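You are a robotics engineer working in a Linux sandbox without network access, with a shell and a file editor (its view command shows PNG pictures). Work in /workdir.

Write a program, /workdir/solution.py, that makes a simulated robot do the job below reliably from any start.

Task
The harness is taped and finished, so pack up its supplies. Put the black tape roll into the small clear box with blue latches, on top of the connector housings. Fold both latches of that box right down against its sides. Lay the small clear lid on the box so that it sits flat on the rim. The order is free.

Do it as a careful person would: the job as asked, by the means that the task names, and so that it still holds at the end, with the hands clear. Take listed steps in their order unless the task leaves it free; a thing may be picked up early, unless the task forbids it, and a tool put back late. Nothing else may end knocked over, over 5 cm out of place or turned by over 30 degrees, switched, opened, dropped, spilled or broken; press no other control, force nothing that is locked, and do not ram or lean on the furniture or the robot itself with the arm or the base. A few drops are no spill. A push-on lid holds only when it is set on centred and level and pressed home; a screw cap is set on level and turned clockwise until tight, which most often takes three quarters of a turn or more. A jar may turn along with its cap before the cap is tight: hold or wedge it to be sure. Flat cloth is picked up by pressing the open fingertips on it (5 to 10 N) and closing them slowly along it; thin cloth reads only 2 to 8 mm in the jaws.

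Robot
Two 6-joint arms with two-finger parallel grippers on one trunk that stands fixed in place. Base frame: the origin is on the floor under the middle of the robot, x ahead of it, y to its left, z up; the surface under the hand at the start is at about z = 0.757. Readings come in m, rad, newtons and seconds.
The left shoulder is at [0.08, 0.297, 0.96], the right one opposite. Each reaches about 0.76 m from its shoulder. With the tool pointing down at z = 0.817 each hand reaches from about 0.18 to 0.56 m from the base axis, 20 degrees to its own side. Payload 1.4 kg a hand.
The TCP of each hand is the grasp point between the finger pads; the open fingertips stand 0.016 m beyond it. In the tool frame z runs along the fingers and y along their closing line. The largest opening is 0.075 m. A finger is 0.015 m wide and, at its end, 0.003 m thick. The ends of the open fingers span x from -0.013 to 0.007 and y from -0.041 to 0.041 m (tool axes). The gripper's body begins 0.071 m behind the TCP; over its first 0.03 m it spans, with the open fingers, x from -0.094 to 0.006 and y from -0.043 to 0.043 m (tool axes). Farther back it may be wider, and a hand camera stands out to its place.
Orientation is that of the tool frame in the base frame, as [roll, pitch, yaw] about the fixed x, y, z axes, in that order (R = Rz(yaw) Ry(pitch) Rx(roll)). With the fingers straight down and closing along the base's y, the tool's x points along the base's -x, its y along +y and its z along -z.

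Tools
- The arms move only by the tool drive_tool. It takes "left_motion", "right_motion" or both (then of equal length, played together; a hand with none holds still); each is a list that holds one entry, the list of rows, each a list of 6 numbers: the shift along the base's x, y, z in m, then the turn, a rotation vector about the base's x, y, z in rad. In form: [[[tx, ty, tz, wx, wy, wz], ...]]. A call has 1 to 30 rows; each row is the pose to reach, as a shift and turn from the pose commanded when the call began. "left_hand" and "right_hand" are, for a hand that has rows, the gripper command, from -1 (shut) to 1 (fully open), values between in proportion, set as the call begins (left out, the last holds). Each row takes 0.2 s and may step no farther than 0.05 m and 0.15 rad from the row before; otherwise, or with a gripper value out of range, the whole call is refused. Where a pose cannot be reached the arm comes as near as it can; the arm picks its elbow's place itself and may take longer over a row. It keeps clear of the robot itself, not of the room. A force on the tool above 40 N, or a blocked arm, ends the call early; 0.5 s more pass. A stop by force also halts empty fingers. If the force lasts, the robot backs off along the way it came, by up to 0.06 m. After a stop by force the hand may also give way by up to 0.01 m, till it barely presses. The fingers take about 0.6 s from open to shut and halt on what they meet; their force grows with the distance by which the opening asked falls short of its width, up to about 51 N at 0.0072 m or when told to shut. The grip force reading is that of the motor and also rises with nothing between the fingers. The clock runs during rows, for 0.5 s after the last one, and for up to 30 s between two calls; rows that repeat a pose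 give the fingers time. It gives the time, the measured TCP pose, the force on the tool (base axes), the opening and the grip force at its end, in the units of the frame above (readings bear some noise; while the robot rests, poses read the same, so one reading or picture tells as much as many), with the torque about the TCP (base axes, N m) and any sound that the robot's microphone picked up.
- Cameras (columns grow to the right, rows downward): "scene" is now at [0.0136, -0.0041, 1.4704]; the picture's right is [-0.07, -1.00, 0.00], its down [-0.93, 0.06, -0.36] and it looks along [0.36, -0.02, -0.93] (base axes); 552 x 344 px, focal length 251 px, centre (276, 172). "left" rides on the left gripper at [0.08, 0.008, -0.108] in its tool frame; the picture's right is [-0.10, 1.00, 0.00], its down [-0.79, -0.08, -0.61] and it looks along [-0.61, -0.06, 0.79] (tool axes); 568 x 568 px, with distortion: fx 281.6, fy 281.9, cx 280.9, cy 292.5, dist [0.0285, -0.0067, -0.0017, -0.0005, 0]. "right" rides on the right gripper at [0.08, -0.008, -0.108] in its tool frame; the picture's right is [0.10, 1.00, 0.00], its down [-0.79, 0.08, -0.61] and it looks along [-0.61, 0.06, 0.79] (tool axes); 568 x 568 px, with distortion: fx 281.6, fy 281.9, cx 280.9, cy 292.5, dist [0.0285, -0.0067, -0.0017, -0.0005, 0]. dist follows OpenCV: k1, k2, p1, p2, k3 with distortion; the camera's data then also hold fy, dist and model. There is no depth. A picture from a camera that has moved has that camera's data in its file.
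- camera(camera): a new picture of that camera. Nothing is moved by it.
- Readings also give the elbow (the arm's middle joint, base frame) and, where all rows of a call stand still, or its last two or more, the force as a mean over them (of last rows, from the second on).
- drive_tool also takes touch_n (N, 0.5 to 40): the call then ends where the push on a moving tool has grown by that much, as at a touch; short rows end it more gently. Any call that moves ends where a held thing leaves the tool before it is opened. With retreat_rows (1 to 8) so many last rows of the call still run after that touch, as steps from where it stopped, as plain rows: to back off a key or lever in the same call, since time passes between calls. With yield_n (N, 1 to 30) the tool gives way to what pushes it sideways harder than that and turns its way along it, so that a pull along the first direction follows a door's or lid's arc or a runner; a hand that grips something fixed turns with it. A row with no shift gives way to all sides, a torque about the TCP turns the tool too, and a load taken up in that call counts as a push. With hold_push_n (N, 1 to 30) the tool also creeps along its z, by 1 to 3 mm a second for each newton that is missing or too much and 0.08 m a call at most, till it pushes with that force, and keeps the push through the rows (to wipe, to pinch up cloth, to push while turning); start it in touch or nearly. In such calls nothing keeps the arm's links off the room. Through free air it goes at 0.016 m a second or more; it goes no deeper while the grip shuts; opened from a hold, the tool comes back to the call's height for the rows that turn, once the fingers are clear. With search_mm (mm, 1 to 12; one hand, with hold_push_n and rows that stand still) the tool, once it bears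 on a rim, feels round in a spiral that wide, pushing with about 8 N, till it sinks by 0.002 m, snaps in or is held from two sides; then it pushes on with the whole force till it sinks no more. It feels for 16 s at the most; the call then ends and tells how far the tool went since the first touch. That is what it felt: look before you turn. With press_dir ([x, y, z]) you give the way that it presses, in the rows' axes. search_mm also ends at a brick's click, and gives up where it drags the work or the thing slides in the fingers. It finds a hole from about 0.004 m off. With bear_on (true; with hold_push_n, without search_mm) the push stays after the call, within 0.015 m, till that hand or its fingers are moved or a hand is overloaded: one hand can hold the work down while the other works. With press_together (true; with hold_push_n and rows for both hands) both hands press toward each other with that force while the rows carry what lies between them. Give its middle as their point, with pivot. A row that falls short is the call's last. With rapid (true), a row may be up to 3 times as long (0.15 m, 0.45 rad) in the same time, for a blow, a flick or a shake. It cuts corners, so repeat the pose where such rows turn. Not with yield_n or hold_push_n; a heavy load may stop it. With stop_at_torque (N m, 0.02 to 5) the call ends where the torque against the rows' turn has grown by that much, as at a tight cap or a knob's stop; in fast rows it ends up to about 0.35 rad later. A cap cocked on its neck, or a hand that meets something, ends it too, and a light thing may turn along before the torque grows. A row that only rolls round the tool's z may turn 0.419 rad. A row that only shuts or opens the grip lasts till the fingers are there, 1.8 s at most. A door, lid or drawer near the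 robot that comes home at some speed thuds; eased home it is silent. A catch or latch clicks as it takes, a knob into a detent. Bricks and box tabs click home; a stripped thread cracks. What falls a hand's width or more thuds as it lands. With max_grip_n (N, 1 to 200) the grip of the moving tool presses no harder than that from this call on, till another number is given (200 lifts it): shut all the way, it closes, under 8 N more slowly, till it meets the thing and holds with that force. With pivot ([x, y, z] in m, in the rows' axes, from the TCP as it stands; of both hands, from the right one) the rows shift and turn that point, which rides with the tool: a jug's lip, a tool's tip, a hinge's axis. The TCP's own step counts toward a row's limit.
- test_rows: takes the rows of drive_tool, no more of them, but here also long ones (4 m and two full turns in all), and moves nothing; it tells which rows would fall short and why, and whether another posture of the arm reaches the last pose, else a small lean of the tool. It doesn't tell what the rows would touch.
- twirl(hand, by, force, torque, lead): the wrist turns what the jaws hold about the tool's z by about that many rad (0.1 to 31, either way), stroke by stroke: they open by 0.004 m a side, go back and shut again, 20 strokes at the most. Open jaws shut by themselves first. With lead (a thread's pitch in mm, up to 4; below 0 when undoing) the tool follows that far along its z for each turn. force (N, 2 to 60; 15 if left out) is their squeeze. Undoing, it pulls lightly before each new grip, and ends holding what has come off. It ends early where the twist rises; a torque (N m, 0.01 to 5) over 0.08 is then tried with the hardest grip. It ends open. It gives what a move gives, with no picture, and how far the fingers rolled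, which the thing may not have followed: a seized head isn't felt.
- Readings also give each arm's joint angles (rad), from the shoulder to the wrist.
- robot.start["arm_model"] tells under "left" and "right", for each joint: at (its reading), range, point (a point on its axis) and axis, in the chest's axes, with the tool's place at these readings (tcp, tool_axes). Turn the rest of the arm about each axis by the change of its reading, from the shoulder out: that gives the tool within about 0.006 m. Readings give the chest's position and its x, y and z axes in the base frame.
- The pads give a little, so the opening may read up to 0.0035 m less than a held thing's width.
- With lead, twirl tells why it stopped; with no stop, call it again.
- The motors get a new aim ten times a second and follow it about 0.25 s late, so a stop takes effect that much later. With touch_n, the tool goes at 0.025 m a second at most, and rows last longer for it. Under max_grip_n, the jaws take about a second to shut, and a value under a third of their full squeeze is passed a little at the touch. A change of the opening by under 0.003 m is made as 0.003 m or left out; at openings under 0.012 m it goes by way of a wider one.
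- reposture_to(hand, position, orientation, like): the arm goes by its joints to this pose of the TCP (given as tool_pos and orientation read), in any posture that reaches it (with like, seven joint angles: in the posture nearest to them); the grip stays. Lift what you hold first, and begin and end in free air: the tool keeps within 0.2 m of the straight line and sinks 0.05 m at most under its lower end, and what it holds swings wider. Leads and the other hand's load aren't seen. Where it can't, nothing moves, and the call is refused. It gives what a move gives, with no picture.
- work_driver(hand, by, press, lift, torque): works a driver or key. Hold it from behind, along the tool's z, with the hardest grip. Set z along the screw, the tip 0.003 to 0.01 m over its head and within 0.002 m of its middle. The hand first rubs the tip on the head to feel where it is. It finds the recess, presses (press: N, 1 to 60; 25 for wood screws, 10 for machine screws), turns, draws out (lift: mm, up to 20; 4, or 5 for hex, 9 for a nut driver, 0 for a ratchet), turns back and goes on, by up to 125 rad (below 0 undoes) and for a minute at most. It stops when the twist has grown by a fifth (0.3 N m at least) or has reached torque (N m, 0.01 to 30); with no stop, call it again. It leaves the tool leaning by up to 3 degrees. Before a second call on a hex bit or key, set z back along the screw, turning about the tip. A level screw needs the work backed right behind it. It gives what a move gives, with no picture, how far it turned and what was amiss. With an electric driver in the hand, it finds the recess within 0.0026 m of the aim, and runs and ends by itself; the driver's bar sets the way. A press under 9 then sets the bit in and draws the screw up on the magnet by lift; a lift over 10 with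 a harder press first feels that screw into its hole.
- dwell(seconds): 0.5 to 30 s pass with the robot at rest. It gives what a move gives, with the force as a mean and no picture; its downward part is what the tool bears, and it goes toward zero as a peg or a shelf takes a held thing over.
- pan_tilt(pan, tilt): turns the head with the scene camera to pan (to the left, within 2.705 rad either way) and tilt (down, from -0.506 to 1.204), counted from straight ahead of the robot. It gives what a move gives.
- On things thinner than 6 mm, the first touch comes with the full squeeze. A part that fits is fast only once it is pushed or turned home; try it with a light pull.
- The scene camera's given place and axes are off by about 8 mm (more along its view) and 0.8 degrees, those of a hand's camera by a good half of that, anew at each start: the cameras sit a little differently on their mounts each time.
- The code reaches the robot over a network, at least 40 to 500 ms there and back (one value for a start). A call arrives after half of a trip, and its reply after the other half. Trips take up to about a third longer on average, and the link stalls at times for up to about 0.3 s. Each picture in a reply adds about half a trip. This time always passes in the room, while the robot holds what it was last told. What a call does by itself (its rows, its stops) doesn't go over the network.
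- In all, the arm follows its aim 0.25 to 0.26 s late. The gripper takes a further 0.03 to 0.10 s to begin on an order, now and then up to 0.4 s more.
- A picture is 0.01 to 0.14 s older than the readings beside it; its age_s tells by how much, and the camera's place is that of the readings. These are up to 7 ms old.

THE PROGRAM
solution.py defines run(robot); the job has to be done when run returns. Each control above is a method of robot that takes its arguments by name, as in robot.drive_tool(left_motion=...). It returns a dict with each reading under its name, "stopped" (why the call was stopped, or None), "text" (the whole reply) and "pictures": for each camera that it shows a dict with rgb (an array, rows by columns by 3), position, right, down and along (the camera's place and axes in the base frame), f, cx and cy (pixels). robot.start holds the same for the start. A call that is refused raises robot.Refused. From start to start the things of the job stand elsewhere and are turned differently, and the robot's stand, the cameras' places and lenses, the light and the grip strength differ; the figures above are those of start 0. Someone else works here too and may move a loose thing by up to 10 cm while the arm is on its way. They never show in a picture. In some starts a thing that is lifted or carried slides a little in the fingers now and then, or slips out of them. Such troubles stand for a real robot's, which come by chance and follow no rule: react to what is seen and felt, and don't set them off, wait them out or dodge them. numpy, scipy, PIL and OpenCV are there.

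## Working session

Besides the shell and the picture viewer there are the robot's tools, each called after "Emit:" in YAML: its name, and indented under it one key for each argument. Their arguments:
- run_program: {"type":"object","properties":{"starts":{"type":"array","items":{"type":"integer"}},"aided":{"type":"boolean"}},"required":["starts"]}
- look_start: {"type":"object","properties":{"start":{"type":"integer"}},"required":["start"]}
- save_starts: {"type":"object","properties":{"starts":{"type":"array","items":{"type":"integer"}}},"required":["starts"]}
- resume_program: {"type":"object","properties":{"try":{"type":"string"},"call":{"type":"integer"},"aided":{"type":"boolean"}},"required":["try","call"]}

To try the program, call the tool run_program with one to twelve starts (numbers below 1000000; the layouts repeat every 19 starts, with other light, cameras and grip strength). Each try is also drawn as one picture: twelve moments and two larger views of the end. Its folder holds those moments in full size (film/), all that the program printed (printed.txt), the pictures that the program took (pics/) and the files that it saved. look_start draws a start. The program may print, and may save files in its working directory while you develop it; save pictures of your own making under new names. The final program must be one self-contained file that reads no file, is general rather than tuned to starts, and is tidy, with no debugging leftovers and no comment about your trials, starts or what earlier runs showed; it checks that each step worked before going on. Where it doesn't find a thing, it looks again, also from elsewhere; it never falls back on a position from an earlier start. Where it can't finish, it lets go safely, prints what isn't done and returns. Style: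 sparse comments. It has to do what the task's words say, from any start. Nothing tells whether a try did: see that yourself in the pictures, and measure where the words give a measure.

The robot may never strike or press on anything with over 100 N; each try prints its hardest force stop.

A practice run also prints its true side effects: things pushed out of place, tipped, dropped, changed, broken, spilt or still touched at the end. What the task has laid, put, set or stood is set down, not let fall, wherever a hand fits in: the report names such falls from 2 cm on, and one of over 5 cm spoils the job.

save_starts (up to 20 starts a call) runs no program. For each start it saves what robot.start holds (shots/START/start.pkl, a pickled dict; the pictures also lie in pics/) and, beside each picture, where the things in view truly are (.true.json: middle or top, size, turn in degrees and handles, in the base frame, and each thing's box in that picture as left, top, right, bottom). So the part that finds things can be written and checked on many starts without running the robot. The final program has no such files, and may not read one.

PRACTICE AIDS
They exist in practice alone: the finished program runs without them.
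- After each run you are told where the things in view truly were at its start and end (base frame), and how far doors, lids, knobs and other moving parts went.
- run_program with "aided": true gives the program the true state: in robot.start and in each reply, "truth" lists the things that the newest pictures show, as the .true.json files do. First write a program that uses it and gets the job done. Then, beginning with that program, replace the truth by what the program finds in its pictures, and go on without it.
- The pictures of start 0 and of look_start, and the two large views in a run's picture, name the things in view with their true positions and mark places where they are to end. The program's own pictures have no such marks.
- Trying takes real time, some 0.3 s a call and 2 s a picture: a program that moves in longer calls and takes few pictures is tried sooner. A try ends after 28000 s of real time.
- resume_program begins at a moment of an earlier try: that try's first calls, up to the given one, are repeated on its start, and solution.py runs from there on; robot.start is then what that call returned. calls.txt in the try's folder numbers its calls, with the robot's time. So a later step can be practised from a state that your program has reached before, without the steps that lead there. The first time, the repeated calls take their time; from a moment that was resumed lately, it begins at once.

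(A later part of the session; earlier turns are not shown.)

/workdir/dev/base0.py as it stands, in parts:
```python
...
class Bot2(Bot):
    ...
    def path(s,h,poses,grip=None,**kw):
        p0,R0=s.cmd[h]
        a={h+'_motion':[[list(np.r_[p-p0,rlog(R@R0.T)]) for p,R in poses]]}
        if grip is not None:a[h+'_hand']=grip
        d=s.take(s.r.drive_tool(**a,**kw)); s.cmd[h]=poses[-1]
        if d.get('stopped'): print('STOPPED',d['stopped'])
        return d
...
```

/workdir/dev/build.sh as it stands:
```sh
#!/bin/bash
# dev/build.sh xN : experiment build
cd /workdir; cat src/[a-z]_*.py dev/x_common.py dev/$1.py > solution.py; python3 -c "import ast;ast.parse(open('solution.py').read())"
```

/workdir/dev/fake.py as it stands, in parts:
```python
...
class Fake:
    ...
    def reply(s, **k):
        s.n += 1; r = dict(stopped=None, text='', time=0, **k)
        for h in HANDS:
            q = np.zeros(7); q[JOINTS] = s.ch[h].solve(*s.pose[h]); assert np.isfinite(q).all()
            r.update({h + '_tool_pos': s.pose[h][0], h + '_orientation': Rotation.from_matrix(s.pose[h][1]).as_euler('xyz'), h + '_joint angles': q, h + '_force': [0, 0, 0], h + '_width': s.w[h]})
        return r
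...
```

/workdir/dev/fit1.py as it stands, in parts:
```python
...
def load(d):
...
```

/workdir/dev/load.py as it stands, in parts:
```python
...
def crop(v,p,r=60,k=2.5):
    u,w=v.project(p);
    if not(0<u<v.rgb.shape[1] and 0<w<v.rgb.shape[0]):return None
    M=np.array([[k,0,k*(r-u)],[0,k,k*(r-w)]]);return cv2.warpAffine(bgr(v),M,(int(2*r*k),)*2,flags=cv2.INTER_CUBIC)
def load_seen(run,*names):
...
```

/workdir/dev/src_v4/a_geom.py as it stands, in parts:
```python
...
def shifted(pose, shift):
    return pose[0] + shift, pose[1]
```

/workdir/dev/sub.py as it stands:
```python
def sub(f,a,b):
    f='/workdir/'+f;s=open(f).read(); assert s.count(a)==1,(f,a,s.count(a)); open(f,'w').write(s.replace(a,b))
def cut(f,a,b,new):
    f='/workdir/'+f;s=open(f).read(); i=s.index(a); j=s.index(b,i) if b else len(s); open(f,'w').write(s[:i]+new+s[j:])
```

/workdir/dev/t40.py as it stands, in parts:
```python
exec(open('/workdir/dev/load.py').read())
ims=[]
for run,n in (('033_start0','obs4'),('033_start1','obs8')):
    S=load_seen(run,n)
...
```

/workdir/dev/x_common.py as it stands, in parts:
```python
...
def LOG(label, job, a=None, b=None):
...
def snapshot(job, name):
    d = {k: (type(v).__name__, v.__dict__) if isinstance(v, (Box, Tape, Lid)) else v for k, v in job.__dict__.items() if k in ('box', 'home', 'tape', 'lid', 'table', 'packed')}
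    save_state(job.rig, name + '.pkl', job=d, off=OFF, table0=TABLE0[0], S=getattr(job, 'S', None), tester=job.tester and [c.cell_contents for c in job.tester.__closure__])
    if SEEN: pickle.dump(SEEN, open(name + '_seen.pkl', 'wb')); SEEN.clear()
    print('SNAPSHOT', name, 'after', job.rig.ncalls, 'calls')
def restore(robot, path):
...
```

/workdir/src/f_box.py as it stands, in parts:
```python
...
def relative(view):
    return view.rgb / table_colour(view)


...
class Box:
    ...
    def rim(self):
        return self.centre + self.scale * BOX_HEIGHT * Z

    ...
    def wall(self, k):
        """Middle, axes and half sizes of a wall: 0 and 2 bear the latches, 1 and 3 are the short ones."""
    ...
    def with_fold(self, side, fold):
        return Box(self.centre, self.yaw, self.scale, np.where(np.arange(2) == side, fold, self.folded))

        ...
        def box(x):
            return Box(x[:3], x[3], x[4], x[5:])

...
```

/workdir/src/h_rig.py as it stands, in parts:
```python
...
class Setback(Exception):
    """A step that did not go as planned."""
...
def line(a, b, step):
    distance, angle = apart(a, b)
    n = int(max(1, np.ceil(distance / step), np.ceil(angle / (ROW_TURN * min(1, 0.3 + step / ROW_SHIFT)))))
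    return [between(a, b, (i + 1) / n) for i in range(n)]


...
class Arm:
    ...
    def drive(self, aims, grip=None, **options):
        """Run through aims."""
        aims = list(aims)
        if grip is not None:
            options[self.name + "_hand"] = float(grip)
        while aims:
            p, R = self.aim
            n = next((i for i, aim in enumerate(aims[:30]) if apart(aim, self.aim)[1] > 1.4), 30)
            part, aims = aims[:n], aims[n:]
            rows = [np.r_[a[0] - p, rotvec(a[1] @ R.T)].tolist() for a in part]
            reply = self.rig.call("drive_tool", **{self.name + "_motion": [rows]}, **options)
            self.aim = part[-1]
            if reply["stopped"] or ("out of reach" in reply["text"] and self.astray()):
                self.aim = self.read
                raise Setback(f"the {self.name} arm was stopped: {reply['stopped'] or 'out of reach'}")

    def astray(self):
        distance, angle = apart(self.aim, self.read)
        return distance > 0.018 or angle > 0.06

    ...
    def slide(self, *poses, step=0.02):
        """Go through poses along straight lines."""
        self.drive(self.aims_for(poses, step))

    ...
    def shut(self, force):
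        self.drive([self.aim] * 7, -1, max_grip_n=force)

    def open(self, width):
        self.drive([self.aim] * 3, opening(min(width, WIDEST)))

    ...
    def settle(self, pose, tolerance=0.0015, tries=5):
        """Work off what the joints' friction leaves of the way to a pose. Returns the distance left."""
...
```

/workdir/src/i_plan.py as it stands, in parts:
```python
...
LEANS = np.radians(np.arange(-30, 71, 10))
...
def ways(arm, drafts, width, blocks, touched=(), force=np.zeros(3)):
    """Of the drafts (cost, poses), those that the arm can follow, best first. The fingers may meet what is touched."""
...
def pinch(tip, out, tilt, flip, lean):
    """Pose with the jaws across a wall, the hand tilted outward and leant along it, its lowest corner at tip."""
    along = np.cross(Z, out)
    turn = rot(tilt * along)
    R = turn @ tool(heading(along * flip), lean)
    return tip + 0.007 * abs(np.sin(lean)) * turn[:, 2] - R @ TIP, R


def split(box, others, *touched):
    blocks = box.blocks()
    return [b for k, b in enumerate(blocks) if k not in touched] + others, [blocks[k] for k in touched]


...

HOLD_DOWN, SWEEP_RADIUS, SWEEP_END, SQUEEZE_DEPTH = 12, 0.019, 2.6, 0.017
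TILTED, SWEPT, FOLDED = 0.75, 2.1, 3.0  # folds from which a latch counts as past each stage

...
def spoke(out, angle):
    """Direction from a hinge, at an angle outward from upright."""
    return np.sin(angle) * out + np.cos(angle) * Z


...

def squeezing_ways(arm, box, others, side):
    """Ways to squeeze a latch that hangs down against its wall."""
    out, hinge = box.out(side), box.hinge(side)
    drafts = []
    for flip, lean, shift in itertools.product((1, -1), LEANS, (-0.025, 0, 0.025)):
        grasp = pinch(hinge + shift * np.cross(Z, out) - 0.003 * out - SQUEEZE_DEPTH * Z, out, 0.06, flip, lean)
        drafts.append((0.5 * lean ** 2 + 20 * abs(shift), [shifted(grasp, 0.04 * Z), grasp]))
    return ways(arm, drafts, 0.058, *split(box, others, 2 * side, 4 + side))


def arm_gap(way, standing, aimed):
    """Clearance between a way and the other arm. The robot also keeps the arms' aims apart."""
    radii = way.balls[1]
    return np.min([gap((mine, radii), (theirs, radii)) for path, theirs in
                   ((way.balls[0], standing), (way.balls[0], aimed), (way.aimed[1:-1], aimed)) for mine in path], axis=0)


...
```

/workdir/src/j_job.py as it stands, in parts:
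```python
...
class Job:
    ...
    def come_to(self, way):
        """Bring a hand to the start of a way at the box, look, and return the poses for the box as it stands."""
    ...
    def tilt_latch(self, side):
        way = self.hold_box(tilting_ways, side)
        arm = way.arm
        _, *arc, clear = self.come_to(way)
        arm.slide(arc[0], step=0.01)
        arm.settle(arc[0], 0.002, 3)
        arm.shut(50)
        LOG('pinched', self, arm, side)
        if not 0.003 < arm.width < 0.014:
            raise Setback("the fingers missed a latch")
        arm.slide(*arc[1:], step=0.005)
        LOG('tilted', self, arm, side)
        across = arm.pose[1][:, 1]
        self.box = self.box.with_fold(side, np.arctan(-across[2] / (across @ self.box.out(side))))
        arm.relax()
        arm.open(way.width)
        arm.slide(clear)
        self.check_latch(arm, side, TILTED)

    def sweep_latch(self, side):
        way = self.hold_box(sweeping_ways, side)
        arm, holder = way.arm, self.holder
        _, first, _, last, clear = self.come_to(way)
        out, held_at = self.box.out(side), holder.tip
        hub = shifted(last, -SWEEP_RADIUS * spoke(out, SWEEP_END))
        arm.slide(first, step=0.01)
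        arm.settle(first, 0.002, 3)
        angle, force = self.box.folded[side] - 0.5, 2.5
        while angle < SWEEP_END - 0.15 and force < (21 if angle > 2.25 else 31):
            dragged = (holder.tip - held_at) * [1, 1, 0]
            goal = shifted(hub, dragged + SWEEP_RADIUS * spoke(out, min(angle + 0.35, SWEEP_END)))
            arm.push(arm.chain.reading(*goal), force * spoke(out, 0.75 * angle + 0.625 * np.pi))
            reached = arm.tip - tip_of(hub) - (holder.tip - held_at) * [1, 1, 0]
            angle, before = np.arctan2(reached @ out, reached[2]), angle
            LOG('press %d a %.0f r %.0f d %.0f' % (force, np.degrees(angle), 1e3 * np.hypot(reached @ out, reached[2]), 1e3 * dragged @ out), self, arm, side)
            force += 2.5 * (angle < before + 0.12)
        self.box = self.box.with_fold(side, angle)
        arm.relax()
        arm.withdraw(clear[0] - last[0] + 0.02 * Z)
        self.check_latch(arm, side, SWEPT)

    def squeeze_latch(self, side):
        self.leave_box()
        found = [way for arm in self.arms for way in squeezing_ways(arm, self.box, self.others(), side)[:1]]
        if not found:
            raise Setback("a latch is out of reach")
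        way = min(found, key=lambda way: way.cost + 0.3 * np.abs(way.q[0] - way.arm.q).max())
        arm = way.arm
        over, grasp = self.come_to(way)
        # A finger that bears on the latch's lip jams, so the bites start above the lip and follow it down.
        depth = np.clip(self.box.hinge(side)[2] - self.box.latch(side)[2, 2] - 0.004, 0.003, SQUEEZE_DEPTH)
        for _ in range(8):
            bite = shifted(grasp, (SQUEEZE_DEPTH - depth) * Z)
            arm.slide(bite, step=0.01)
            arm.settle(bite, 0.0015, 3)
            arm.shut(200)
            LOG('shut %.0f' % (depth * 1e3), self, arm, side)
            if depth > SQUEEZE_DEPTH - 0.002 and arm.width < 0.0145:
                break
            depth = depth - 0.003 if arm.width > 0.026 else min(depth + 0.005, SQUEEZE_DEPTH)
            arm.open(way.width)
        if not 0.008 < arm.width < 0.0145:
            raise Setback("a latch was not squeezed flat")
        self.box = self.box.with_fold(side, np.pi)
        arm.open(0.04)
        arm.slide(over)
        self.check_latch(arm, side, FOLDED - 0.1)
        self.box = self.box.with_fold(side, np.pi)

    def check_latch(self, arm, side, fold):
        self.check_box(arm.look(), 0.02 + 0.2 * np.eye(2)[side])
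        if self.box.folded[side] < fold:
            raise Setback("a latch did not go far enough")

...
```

View /workdir/pics/t40.png

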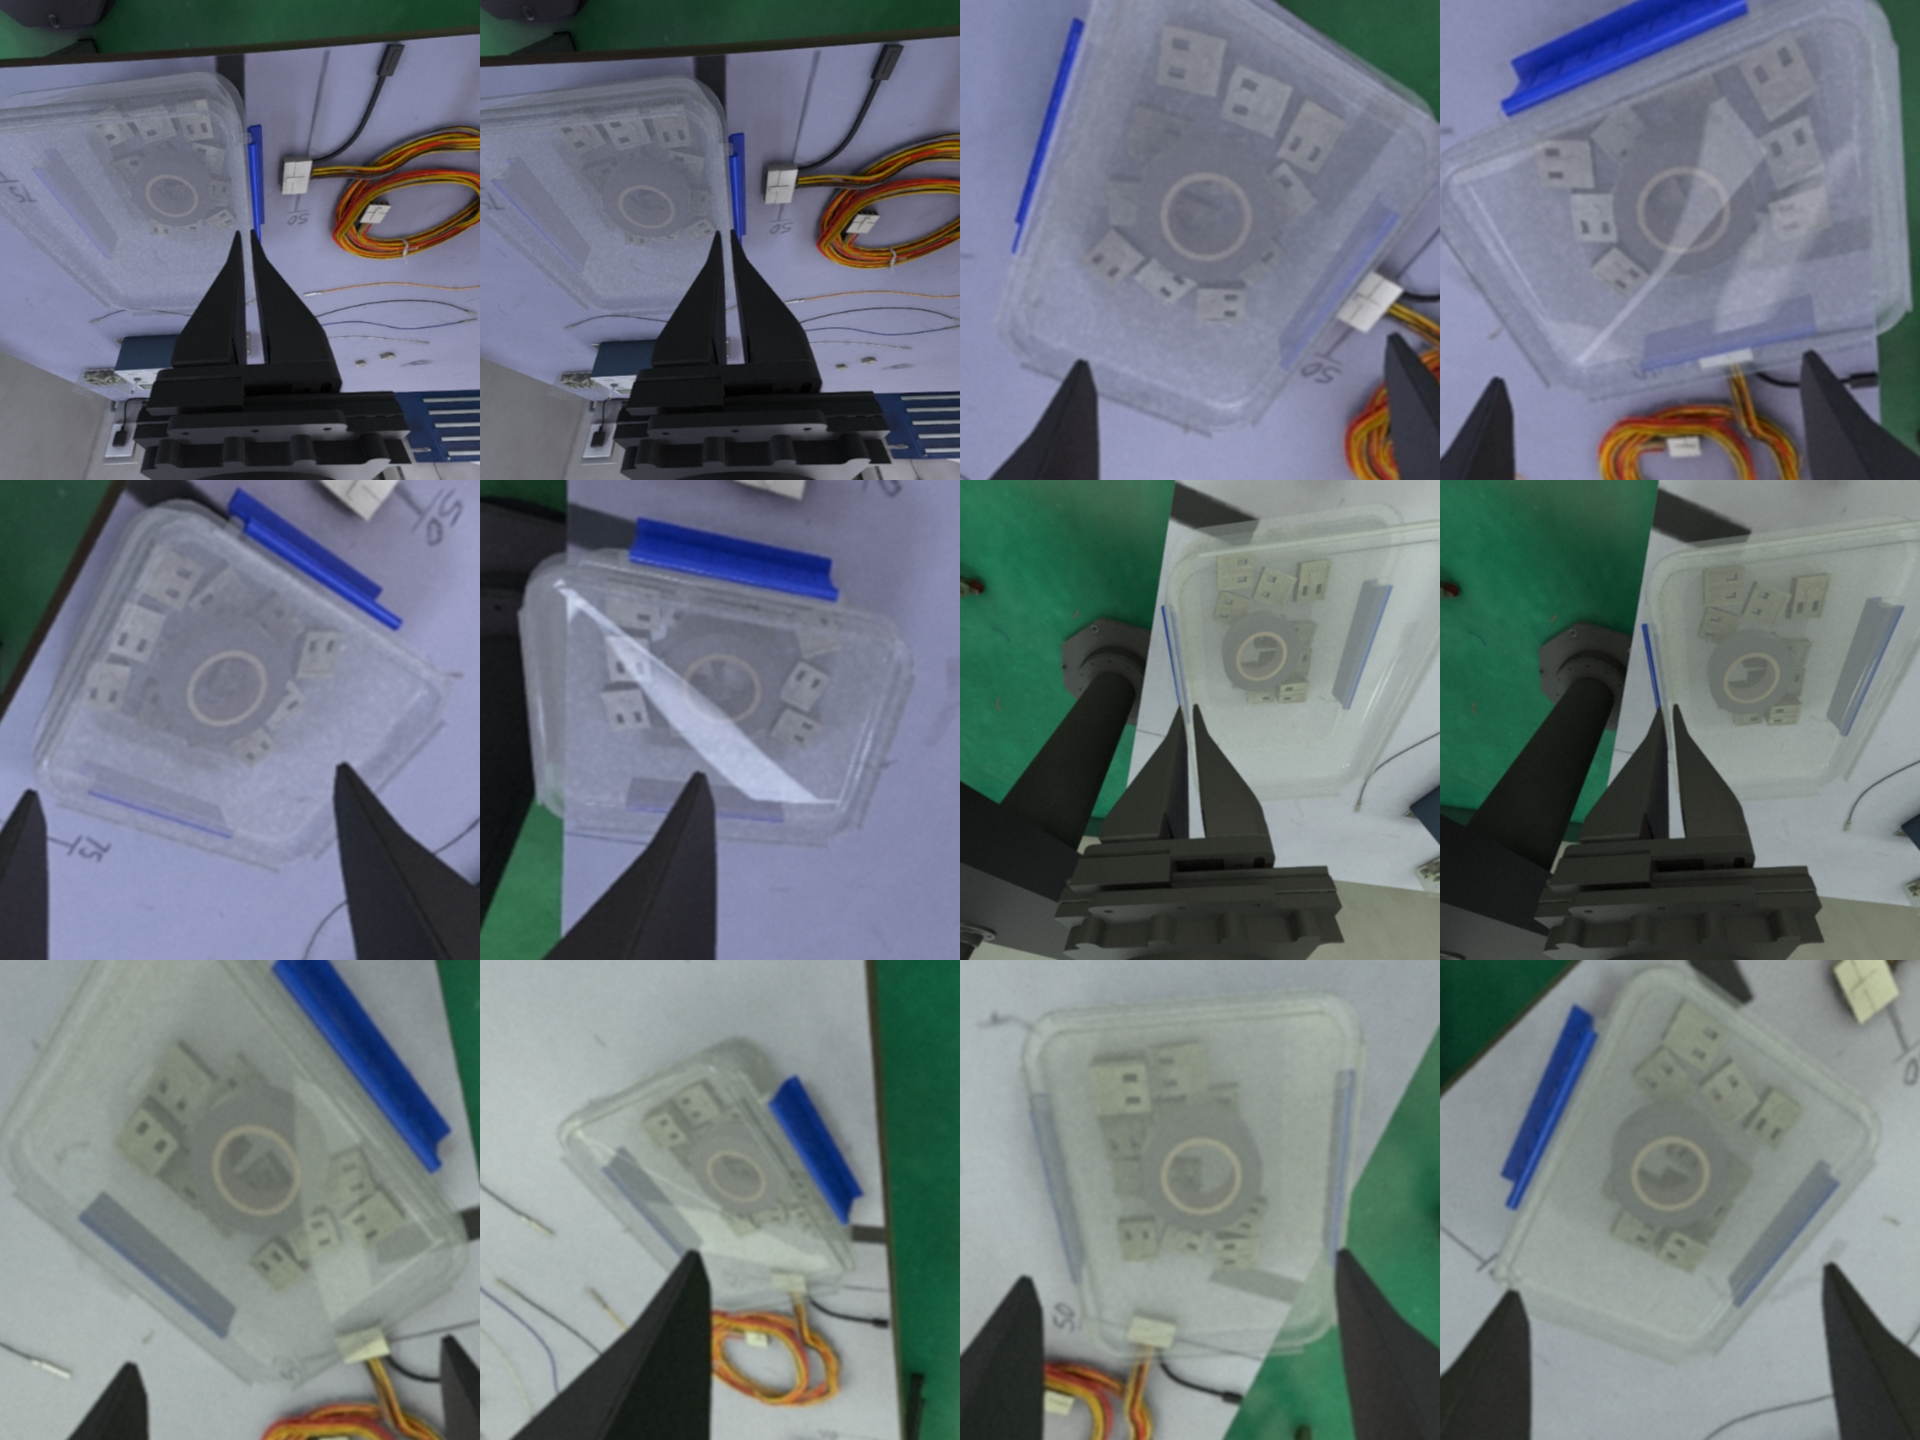

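```bash
cd /workdir && cp -r src dev/src_v5 && cat dev/sub.py && python3 - <<'E'
import sys;sys.path.insert(0,'dev')
from sub import *
cut('src/i_plan.py','def squeezing_ways','def arm_gap','''def squeezing_ways(arm, box, others, side):
    """Ways to squeeze a latch against its wall. Its lip does not slide on the pads, so the hand rolls along with it."""
    out, hinge = box.out(side), box.hinge(side)
    drafts = []
    for flip, lean, shift, tilt in itertools.product((1, -1), LEANS, (-0.025, 0, 0.025), (0.1, 0.2, 0.3)):
        inside = hinge + shift * np.cross(Z, out) - 0.0115 * out - BITE_DEPTH * Z
        bite = pinch(inside + 0.017 * spoke(out, np.pi / 2 - tilt), out, -tilt, flip, lean)
        rolled = pinch(inside + 0.009 * out, out, 0.07, flip, lean)
        poses = [shifted(bite, 0.042 * spoke(out, -tilt)), bite, rolled, shifted(rolled, 0.046 * Z)]
        drafts.append((0.5 * lean ** 2 + 20 * abs(shift) + 3 * (0.3 - tilt), poses))
    return ways(arm, drafts, 0.058, *split(box, others, 2 * side, 4 + side, 6))


''')
sub('src/i_plan.py','HOLD_DOWN, SWEEP_RADIUS, SWEEP_END, SQUEEZE_DEPTH = 12, 0.019, 2.6, 0.017','HOLD_DOWN, SWEEP_RADIUS, SWEEP_END, BITE_DEPTH = 12, 0.019, 2.6, 0.024')
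cut('src/j_job.py','        over, grasp = self.come_to(way)\n        # A finger','    def check_latch','''        _, bite, rolled, clear = self.come_to(way)
        for _ in range(4):
            arm.slide(bite, step=0.01)
            arm.settle(bite, 0.002, 3)
            arm.shut(25)
            LOG('bite', self, arm, side)
            if arm.width < 0.008:
                raise Setback("the fingers slipped off a latch")
            arm.slide(rolled, step=0.002)
            LOG('rolled', self, arm, side)
            arm.shut(40)
            LOG('shut', self, arm, side)
            width = arm.width
            arm.open(way.width)
            if width < 0.022:
                break
        else:
            raise Setback("a latch does not give")
        above_lip = shifted(rolled, 0.008 * Z)
        arm.slide(above_lip, step=0.01)
        arm.settle(above_lip, 0.0015, 3)
        arm.shut(200)
        LOG('flat', self, arm, side)
        if not 0.008 < arm.width < 0.0145:
            raise Setback("a latch was not squeezed flat")
        self.box = self.box.with_fold(side, np.pi)
        arm.open(0.04)
        arm.slide(clear)
        self.check_latch(arm, side, FOLDED - 0.1)
        self.box = self.box.with_fold(side, np.pi)

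''')
E
cat > dev/x13.py <<'E'


def run(robot):
    import glob
    T = {t['name']: t for t in robot.start['truth']}; c = T['small parts box']['centre']
    n = 'obs3' if c[0] > 0.6 else 'obs2'
    job = restore(robot, f'/workdir/runs/033_start7/{n}.pkl')
    try:
        job.squeeze_latch(0)
    except Setback as e: print(e)
    print(job.way.arm.name, job.way.cost, job.way.poses[1][1][:, 2])
    snapshot(job, 'end')
E
bash dev/build.sh x13; grep -n SQUEEZE_DEPTH src/*.py
```

```text
def sub(f,a,b):
    f='/workdir/'+f;s=open(f).read(); assert s.count(a)==1,(f,a,s.count(a)); open(f,'w').write(s.replace(a,b))
def cut(f,a,b,new):
    f='/workdir/'+f;s=open(f).read(); i=s.index(a); j=s.index(b,i) if b else len(s); open(f,'w').write(s[:i]+new+s[j:])
```

Emit:
resume_program:
  try: "033_start7"
  call: 238
  aided: true

```text
start 7: the program ran to its end; ended at 549 s after 8 calls; force stops 0; side effects: small box is still touched; small box latch b is still touched; picture: runs/034_start7/film.png
truly, at the start (base frame, m): left latch of the small parts box middle [0.632, -0.07, 0.819], turned to 180.0 degrees (shut 0.0, open 180.0); right latch of the small parts box middle [0.531, 0.005, 0.819], turned to 180.0 degrees (shut 0.0, open 180.0); insulating tape middle [0.591, -0.216, 0.764], turned 13.0 degrees; small parts box middle [0.582, -0.033, 0.783], turned 143.0 degrees; small box lid middle [0.342, -0.174, 0.765], turned 113.0 degrees; small box rim top [0.582, -0.033, 0.81], turned 143.0 degrees; connector housing middle [0.53, -0.051, 0.764], turned 120.0 degrees; grey lead terminal farther from the olive bench middle [0.516, -0.263, 0.757], turned 160.0 degrees; connector housing middle [0.554, -0.069, 0.764], turned -148.0 degrees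; connector housing middle [0.548, -0.027, 0.764], turned -108.0 degrees; connector housing middle [0.579, -0.088, 0.764], turned -103.0 degrees; connector housing middle [0.572, -0.045, 0.764], turned 143.0 degrees; connector housing middle [0.566, -0.002, 0.764], turned -118.0 degrees; connector housing middle [0.597, -0.063, 0.764], turned -59.0 degrees; connector housing middle [0.591, -0.02, 0.764], turned 162.0 degrees; grey lead middle [0.611, -0.169, 0.756]
truly, at the end (base frame, m): left latch of the small parts box middle [0.655, -0.084, 0.819], turned to 180.0 degrees (shut 0.0, open 180.0); right latch of the small parts box middle [0.543, -0.014, 0.791], turned to 16.9 degrees (shut 0.0, open 180.0); insulating tape middle [0.591, -0.216, 0.764], turned 13.0 degrees; small parts box middle [0.601, -0.051, 0.783], turned 148.0 degrees; small box lid middle [0.342, -0.174, 0.765], turned 113.0 degrees; small box rim top [0.601, -0.051, 0.81], turned 148.0 degrees; connector housing middle [0.573, -0.031, 0.774], turned 58.0 degrees; connector housing middle [0.563, -0.047, 0.764], turned -122.0 degrees; connector housing middle [0.549, -0.075, 0.774], turned -170.0 degrees; connector housing middle [0.544, -0.074, 0.764], turned 148.0 degrees; connector housing middle [0.581, -0.019, 0.764], turned -122.0 degrees; connector housing middle [0.581, -0.061, 0.764], turned -32.0 degrees; connector housing middle [0.567, -0.079, 0.764], turned -122.0 degrees; connector housing middle [0.596, -0.036, 0.764], turned 148.0 degrees; connector housing middle [0.591, -0.001, 0.764], turned 58.0 degrees; connector housing middle [0.595, -0.076, 0.764], turned -32.0 degrees
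truly, parts that move: left latch of the small parts box turns from 0 (shut) to 180 (open) degrees: 180 at the start, 180 to 180 on the way, 180 at the end; right latch of the small parts box turns from 0 (shut) to 180 (open) degrees: 180 at the start, 16.9 to 180 on the way, 16.9 at the end; tester power switch turns from -22 (shut) to 22 (open) degrees: -22 at the start, -22 to -22 on the way, -22 at the end
chk err -7 -5 -0.6 folds 137 3 true 136 0 agree 2331/1 2664/5703 box 610 -55 149
   STOPPED drive_tool stopped in row 7 (right hand): the held thing left the tool; the commanded pose is now the measured one
   TEXT 8 stopped in row 7 (right hand): the held thing left the tool; the commanded pose is now the measured one
the right arm was stopped: stopped in row 7 (right hand): the held thing left the tool; the commanded pose is now the measured one
right 0.44052828447722353 [ 0.1337  0.6682 -0.7318]
SNAPSHOT end after 8 calls
```

Emit:
resume_program:
  try: "033_start7"
  call: 159
  aided: true

```text
start 7: the program ran to its end; ended at 442 s after 41 calls; force stops 0; side effects: none; picture: runs/035_start7/film.png
truly, at the start (base frame, m): left latch of the small parts box middle [0.632, -0.07, 0.819], turned to 180.0 degrees (shut 0.0, open 180.0); right latch of the small parts box middle [0.531, 0.005, 0.819], turned to 180.0 degrees (shut 0.0, open 180.0); insulating tape middle [0.591, -0.216, 0.764], turned 13.0 degrees; small parts box middle [0.582, -0.033, 0.783], turned 143.0 degrees; small box lid middle [0.342, -0.174, 0.765], turned 113.0 degrees; small box rim top [0.582, -0.033, 0.81], turned 143.0 degrees; connector housing middle [0.53, -0.051, 0.764], turned 120.0 degrees; grey lead terminal farther from the olive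 bench middle [0.516, -0.263, 0.757], turned 160.0 degrees; connector housing middle [0.554, -0.069, 0.764], turned -148.0 degrees; connector housing middle [0.548, -0.027, 0.764], turned -108.0 degrees; connector housing middle [0.579, -0.088, 0.764], turned -103.0 degrees; connector housing middle [0.572, -0.045, 0.764], turned 143.0 degrees; connector housing middle [0.566, -0.002, 0.764], turned -118.0 degrees; connector housing middle [0.597, -0.063, 0.764], turned -59.0 degrees; connector housing middle [0.591, -0.02, 0.764], turned 162.0 degrees; grey lead middle [0.611, -0.169, 0.756]
truly, at the end (base frame, m): left latch of the small parts box middle [0.644, -0.068, 0.819], turned to 180.0 degrees (shut 0.0, open 180.0); right latch of the small parts box middle [0.53, 0.015, 0.801], turned to 74.4 degrees (shut 0.0, open 180.0); insulating tape middle [0.591, -0.216, 0.764], turned 13.0 degrees; small parts box middle [0.593, -0.031, 0.783], turned 144.0 degrees; small box lid middle [0.342, -0.174, 0.765], turned 113.0 degrees; small box rim top [0.593, -0.031, 0.81], turned 144.0 degrees; connector housing middle [0.564, -0.029, 0.764], turned -107.0 degrees; connector housing middle [0.547, -0.054, 0.764], turned 122.0 degrees; connector housing middle [0.582, -0.004, 0.764], turned -117.0 degrees; connector housing middle [0.589, -0.047, 0.764], turned 145.0 degrees; connector housing middle [0.57, -0.07, 0.764], turned -140.0 degrees; connector housing middle [0.6, 0.021, 0.764], turned 72.0 degrees; connector housing middle [0.606, -0.022, 0.764], turned 162.0 degrees; connector housing middle [0.624, 0.003, 0.764], turned 52.0 degrees; connector housing middle [0.612, -0.064, 0.764], turned -58.0 degrees; connector housing middle [0.593, -0.086,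 0.764], turned -108.0 degrees
truly, parts that move: left latch of the small parts box turns from 0 (shut) to 180 (open) degrees: 180 at the start, 180 to 180 on the way, 180 at the end; right latch of the small parts box turns from 0 (shut) to 180 (open) degrees: 180 at the start, 74.4 to 180 on the way, 74.4 at the end; tester power switch turns from -22 (shut) to 22 (open) degrees: -22 at the start, -22 to -22 on the way, -22 at the end
chk err -1 3 -0.3 folds 105 3 true 105 0 agree 4584/1 2258/5675 box 580 -37 146
bite     r tip 3 -13 folds [105.   0.] w 44.1 F [2. 2. 4.] | box [0.583, -0.038] 145.0 tilt 2
rolled   r tip -3 -18 folds [105.   0.] w 35.3 F [ 6.  3. -1.] | box [0.586, -0.038] 144.0 tilt 0
shut     r tip -3 -18 folds [105.   0.] w 35.0 F [4. 3. 0.] | box [0.586, -0.038] 144.0 tilt 0
bite     r tip 4 -13 folds [105.   0.] w 44.1 F [-7. -2.  3.] | box [0.582, -0.035] 144.0 tilt 1
rolled   r tip -3 -16 folds [105.   0.] w 35.3 F [8. 5. 0.] | box [0.587, -0.036] 144.0 tilt 0
shut     r tip -2 -16 folds [105.   0.] w 35.0 F [4. 2. 0.] | box [0.588, -0.036] 144.0 tilt 0
bite     r tip 3 -13 folds [105.   0.] w 44.1 F [1. 1. 2.] | box [0.585, -0.033] 144.0 tilt 1
rolled   r tip -3 -17 folds [105.   0.] w 35.3 F [ 8.  5. -1.] | box [0.59, -0.034] 144.0 tilt 0
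shut     r tip -2 -17 folds [105.   0.] w 35.0 F [5. 2. 1.] | box [0.59, -0.034] 144.0 tilt 0
bite     r tip 3 -11 folds [106.   0.] w 43.3 F [-1. -0.  2.] | box [0.587, -0.031] 143.0 tilt 2
rolled   r tip -4 -16 folds [106.   0.] w 35.3 F [ 8.  6. -1.] | box [0.593, -0.031] 144.0 tilt 0
shut     r tip -4 -16 folds [106.   0.] w 35.3 F [ 2.  2. -1.] | box [0.593, -0.031] 144.0 tilt 0
a latch does not give
right 0.4583783496423657 [ 0.0654  0.5579 -0.8273]
SNAPSHOT end after 41 calls
```

```bash
cd /workdir && python3 - <<'E'
import sys;sys.path.insert(0,'dev')
from sub import *
sub('src/h_rig.py','''            if reply["stopped"] or ("out of reach" in reply["text"] and self.astray()):
                self.aim = self.read
                raise Setback(f"the {self.name} arm was stopped: {reply['stopped'] or 'out of reach'}")
''','''            if reason := reply["stopped"] or ("out of reach" in reply["text"] and self.astray() and "out of reach"):
                self.aim = self.read
                if len(self.load) or "left the tool" not in reason:  # a latch that gives way feels like a loss
                    raise Setback(f"the {self.name} arm did not get through: {reason}")
                aims = line(self.aim, part[-1], 0.003) + aims
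''')
sub('src/j_job.py','            arm.shut(25)\n            LOG(\'bite\'','            arm.shut(50)\n            LOG(\'bite\'')
sub('src/j_job.py','''            arm.shut(40)
            LOG('shut', self, arm, side)
''','')
E
bash dev/build.sh x13
```

```text
(no output)
```

Emit:
resume_program:
  try: "033_start7"
  call: 238
  aided: true

```text
start 7: the program ran to its end; ended at 566 s after 24 calls; force stops 0; side effects: none; picture: runs/036_start7/film.png
truly, at the start (base frame, m): left latch of the small parts box middle [0.632, -0.07, 0.819], turned to 180.0 degrees (shut 0.0, open 180.0); right latch of the small parts box middle [0.531, 0.005, 0.819], turned to 180.0 degrees (shut 0.0, open 180.0); insulating tape middle [0.591, -0.216, 0.764], turned 13.0 degrees; small parts box middle [0.582, -0.033, 0.783], turned 143.0 degrees; small box lid middle [0.342, -0.174, 0.765], turned 113.0 degrees; small box rim top [0.582, -0.033, 0.81], turned 143.0 degrees; connector housing middle [0.53, -0.051, 0.764], turned 120.0 degrees; grey lead terminal farther from the olive bench middle [0.516, -0.263, 0.757], turned 160.0 degrees; connector housing middle [0.554, -0.069, 0.764], turned -148.0 degrees; connector housing middle [0.548, -0.027, 0.764], turned -108.0 degrees; connector housing middle [0.579, -0.088, 0.764], turned -103.0 degrees; connector housing middle [0.572, -0.045, 0.764], turned 143.0 degrees; connector housing middle [0.566, -0.002, 0.764], turned -118.0 degrees; connector housing middle [0.597, -0.063, 0.764], turned -59.0 degrees; connector housing middle [0.591, -0.02, 0.764], turned 162.0 degrees; grey lead middle [0.611, -0.169, 0.756]
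truly, at the end (base frame, m): left latch of the small parts box middle [0.659, -0.086, 0.819], turned to 180.0 degrees (shut 0.0, open 180.0); right latch of the small parts box middle [0.55, -0.019, 0.79], turned to -0.0 degrees (shut 0.0, open 180.0); insulating tape middle [0.591, -0.216, 0.764], turned 13.0 degrees; small parts box middle [0.605, -0.053, 0.783], turned 148.0 degrees; small box lid middle [0.342, -0.174, 0.765], turned 113.0 degrees; small box rim top [0.605, -0.053, 0.81], turned 148.0 degrees; connector housing middle [0.575, -0.035, 0.77], turned 58.0 degrees; connector housing middle [0.556, -0.079, 0.774], turned -169.0 degrees; connector housing middle [0.564, -0.052, 0.764], turned -122.0 degrees; connector housing middle [0.547, -0.076, 0.764], turned 149.0 degrees; connector housing middle [0.584, -0.02, 0.764], turned -122.0 degrees; connector housing middle [0.584, -0.062, 0.764], turned -32.0 degrees; connector housing middle [0.57, -0.081, 0.764], turned -121.0 degrees; connector housing middle [0.599, -0.037, 0.764], turned 149.0 degrees; connector housing middle [0.594, -0.003, 0.764], turned 58.0 degrees; connector housing middle [0.598, -0.078, 0.764], turned -32.0 degrees
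truly, parts that move: left latch of the small parts box turns from 0 (shut) to 180 (open) degrees: 180 at the start, 180 to 180 on the way, 180 at the end; right latch of the small parts box turns from 0 (shut) to 180 (open) degrees: 180 at the start, -0 to 180 on the way, -0 at the end; test button slides from 0 (shut) to 4 (open) mm: -0 at the start, -0 to -0 on the way, -0 at the end; tester power switch turns from -22 (shut) to 22 (open) degrees: -22 at the start, -22 to -22 on the way, -22 at the end
chk err -6 -4 -0.5 folds 137 3 true 136 0 agree 2329/1 2709/5696 box 610 -55 149
bite     r tip 3 -16 folds [180.   0.] w 20.9 F [ 2.  0. -2.] | box [0.602, -0.049] 148.0 tilt 3
rolled   r tip 3 -23 folds [180.   0.] w 20.1 F [ 8.  3. -2.] | box [0.601, -0.05] 148.0 tilt 11
flat     r tip -2 -9 folds [180.   0.] w 11.8 F [ 2.  0. -1.] | box [0.605, -0.053] 148.0 tilt 0
chk err -3 -3 0.3 folds 181 2 true 180 0 agree 948/2237 4114/6081 box 605 -53 148
right 0.44052828447722353 [ 0.1337  0.6682 -0.7318]
SNAPSHOT end after 24 calls
```

Emit:
resume_program:
  try: "033_start7"
  call: 159
  aided: true

```text
start 7: the program ran to its end; ended at 415 s after 25 calls; force stops 0; side effects: none; picture: runs/037_start7/film.png
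truly, at the start (base frame, m): left latch of the small parts box middle [0.632, -0.07, 0.819], turned to 180.0 degrees (shut 0.0, open 180.0); right latch of the small parts box middle [0.531, 0.005, 0.819], turned to 180.0 degrees (shut 0.0, open 180.0); insulating tape middle [0.591, -0.216, 0.764], turned 13.0 degrees; small parts box middle [0.582, -0.033, 0.783], turned 143.0 degrees; small box lid middle [0.342, -0.174, 0.765], turned 113.0 degrees; small box rim top [0.582, -0.033, 0.81], turned 143.0 degrees; connector housing middle [0.53, -0.051, 0.764], turned 120.0 degrees; grey lead terminal farther from the olive bench middle [0.516, -0.263, 0.757], turned 160.0 degrees; connector housing middle [0.554, -0.069, 0.764], turned -148.0 degrees; connector housing middle [0.548, -0.027, 0.764], turned -108.0 degrees; connector housing middle [0.579, -0.088, 0.764], turned -103.0 degrees; connector housing middle [0.572, -0.045, 0.764], turned 143.0 degrees; connector housing middle [0.566, -0.002, 0.764], turned -118.0 degrees; connector housing middle [0.597, -0.063, 0.764], turned -59.0 degrees; connector housing middle [0.591, -0.02, 0.764], turned 162.0 degrees; grey lead middle [0.611, -0.169, 0.756]
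truly, at the end (base frame, m): left latch of the small parts box middle [0.634, -0.062, 0.819], turned to 180.0 degrees (shut 0.0, open 180.0); right latch of the small parts box middle [0.53, 0.012, 0.79], turned to -0.0 degrees (shut 0.0, open 180.0); insulating tape middle [0.591, -0.216, 0.764], turned 13.0 degrees; small parts box middle [0.583, -0.025, 0.783], turned 144.0 degrees; small box lid middle [0.342, -0.174, 0.765], turned 113.0 degrees; small box rim top [0.583, -0.025, 0.81], turned 144.0 degrees; connector housing middle [0.538, -0.05, 0.764], turned 124.0 degrees; connector housing middle [0.565, -0.032, 0.764], turned -106.0 degrees; connector housing middle [0.578, -0.004, 0.764], turned -114.0 degrees; connector housing middle [0.559, -0.064, 0.764], turned -139.0 degrees; connector housing middle [0.585, -0.047, 0.764], turned 138.0 degrees; connector housing middle [0.596, -0.018, 0.764], turned 152.0 degrees; connector housing middle [0.592, 0.025, 0.764], turned 66.0 degrees; connector housing middle [0.581, -0.081, 0.764], turned -109.0 degrees; connector housing middle [0.601, -0.059, 0.764], turned -42.0 degrees; connector housing middle [0.618, 0.004, 0.764], turned 54.0 degrees
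truly, parts that move: left latch of the small parts box turns from 0 (shut) to 180 (open) degrees: 180 at the start, 180 to 180 on the way, 180 at the end; right latch of the small parts box turns from 0 (shut) to 180 (open) degrees: 180 at the start, -0 to 180 on the way, -0 at the end
chk err 1 2 -0.8 folds 104 3 true 105 0 agree 4622/1 2580/5435 box 580 -37 146
bite     r tip -13 11 folds [138.   0.] w 33.4 F [1. 0. 8.] | box [0.596, -0.04] 145.0 tilt 18
rolled   r tip -5 -16 folds [141.   0.] w 33.1 F [ 6.  3. -1.] | box [0.59, -0.036] 145.0 tilt 3
bite     r tip 2 -13 folds [166.   0.] w 18.6 F [2. 1. 3.] | box [0.58, -0.028] 143.0 tilt 1
rolled   r tip -3 -15 folds [180.   0.] w 12.5 F [6. 4. 0.] | box [0.584, -0.026] 144.0 tilt 3
flat     r tip -1 -15 folds [180.   0.] w 12.5 F [-2. -2.  0.] | box [0.583, -0.025] 144.0 tilt 0
chk err 2 1 0.3 folds 172 2 true 180 0 agree 802/2294 4714/6940 box 583 -25 144
right 0.4583783496423657 [ 0.0654  0.5579 -0.8273]
SNAPSHOT end after 25 calls
```

```bash
cd /workdir && export OMP_NUM_THREADS=1 OPENBLAS_NUM_THREADS=1 && python3 - <<'E'
import sys;sys.path.insert(0,'dev')
from sub import *
cut('src/j_job.py','        _, bite, rolled, clear = self.come_to(way)','        above_lip =','''        _, bite, rolled, clear = self.come_to(way)
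        for _ in range(4):
            arm.slide(bite, step=0.01)
            arm.settle(bite, 0.002, 3)
            arm.shut(200)
            LOG('bite', self, arm, side)
            if arm.width < 0.024:
                break
            arm.slide(rolled, step=0.002)
            LOG('rolled', self, arm, side)
            arm.open(way.width)
        if not 0.008 < arm.width < 0.024:
            raise Setback("a latch was not caught between the fingers")
        arm.open(0.04)
''')
sub('src/i_plan.py','TILTED, SWEPT, FOLDED = 0.75, 2.1, 3.0','TILTED, SWEPT, FOLDED = 0.75, 1.95, 2.85')
sub('src/j_job.py','(21 if angle > 2.25 else 31)','(18 if angle > 2.2 else 31)')
E
tail -32 runs/033_start0/log.txt | cut -c1-200
cat > dev/t41.py <<'E'
exec(open('/workdir/dev/load.py').read())
ims=[]
for run,n,ks in (('033_start0','obs4',(0,5)),('033_start0','obs6',(1,)),('033_start1','obs8',(2,))):
    S=[s for s in load_seen(run,n) if s[0]=='obs']
    for k in ks:
        label,v,T,O,D=S[k]
        rgb=v.rgb
        c=np.log(cv2.GaussianBlur(relative(v),(0,0),0.7)+0.05)
        lum=c.mean(2);t=c[...,:2].mean(2)-c[...,2]
        col=[]
        for im in (np.clip(128+(lum+0.05)*500,0,255),np.clip(100+t*1200,0,255)):
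            v.rgb=np.repeat(im[...,None],3,2).astype(np.uint8)
            col.append(crop(v,O['box'].rim(),135,1.8))
        v.rgb=rgb
        ims.append(np.vstack(col))
cv2.imwrite('/workdir/pics/t41.png',np.hstack(ims))
E
python3 dev/t41.py
```

```text
obs10 12 err 1 -0 -0.6 folds 180 179 true 180 180 agree 1.55 0.88 box 462 145 -126
  tape [ 0. -1.  9.] 0.05 lid None | true tape -2 -0 z 23 yaw -36 tilt 0  lid -0 -27 z 65 yaw -1 tilt 0
SNAPSHOT obs10 after 551 calls
Setback: the lid was not found.
obs11 12 err 0 1 -0.2 folds 177 176 true 180 180 agree 1579.84 0.86 box 462 145 -126
  tape [-0. -0.  9.] 0.07 lid [ -0.  -1. -10.] 0.4 [11.  0. 45. 18.] | true tape -2 -0 z 23 yaw -36 tilt 0  lid -0 -27 z 65 yaw -1 tilt 0
SNAPSHOT obs11 after 581 calls
lid (array([ -1.,   1., -10.]), -0.0, array([13.,  0., 56.,  8.])) (array([ -0.,  -1., -10.]), 0.4, array([14.,  0., 45.,  7.]))
grasped  l tipz 67.6  lid 2 -26 z 65 yaw -1 tilt 0 w 5.3 F [-3.  2.  0.] | box [0.462, 0.146] -126.0 tilt 0
tape (array([-0., -1.,  9.]), 0.083) (array([-0., -0.,  9.]), 0.06) tape -1 0 z 23 yaw -36 tilt 0
over     l tipz 71.6  lid -1 -1 z 69 yaw 0 tilt 1 w 5.3 F [ 1. -1. -2.] | box [0.462, 0.146] -126.0 tilt 0
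home     l tipz 67.2  lid -1 -1 z 65 yaw 0 tilt 0 w 5.3 F [-3.  1.  3.] | box [0.462, 0.146] -126.0 tilt 0
obs12 4 err 1 -1 -0.1 folds 178 178 true 180 180 agree 1.14 0.89 box 462 146 -126
  tape [ 1. -1.  8.] 0.09 lid None | true tape -1 0 z 23 yaw -36 tilt 0  lid -1 -1 z 65 yaw 0 tilt 0
SNAPSHOT obs12 after 619 calls
Setback: the lid was not found.
obs13 12 err -0 0 -0.3 folds 179 178 true 180 180 agree 1.06 0.91 box 462 146 -126
  tape [-1.  0.  9.] 0.05 lid None | true tape -1 0 z 23 yaw -36 tilt 0  lid -1 -1 z 65 yaw 0 tilt 0
SNAPSHOT obs13 after 647 calls
Setback: the lid was not found.
obs14 12 err 0 -2 -0.7 folds 175 180 true 180 180 agree 2.53 0.88 box 462 146 -126
  tape [-0. -2.  9.] 0.06 lid [ 9.  1. -9.] -6.8 [ 5.  7. 25.  2.] | true tape -1 0 z 23 yaw -36 tilt 0  lid -1 -1 z 65 yaw 0 tilt 0
SNAPSHOT obs14 after 676 calls
lid (array([ 9.,  1., -9.]), -6.8, array([nan, nan, nan, nan])) (array([ 9.,  1., -9.]), -6.8, array([nan, nan, nan, nan]))
grasped  l tipz 69.5  lid -9 -6 z 66 yaw -7 tilt 0 w 5.0 F [-1.  1.  0.] | box [0.462, 0.146] -126.0 tilt 0
tape (array([ 1., -2.,  9.]), 0.101) (array([-0., -2.,  9.]), 0.089) tape -1 0 z 23 yaw -36 tilt 0
over     l tipz 73.2  lid -0 -11 z 67 yaw -1 tilt 2 w 5.0 F [ 2. -1. -1.] | box [0.462, 0.146] -126.0 tilt 0
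home     l tipz 69.0  lid -0 -11 z 65 yaw -1 tilt 0 w 5.0 F [-0.  0.  2.] | box [0.462, 0.146] -126.0 tilt 0
obs15 8 err -1 -1 -0.3 folds 179 178 true 180 180 agree 1.15 0.97 box 462 146 -126
  tape [-1. -1. 10.] 0.07 lid None | true tape -1 0 z 23 yaw -36 tilt 0  lid -0 -11 z 65 yaw -1 tilt 0
SNAPSHOT obs15 after 725 calls
Setback: the lid was not found.
```

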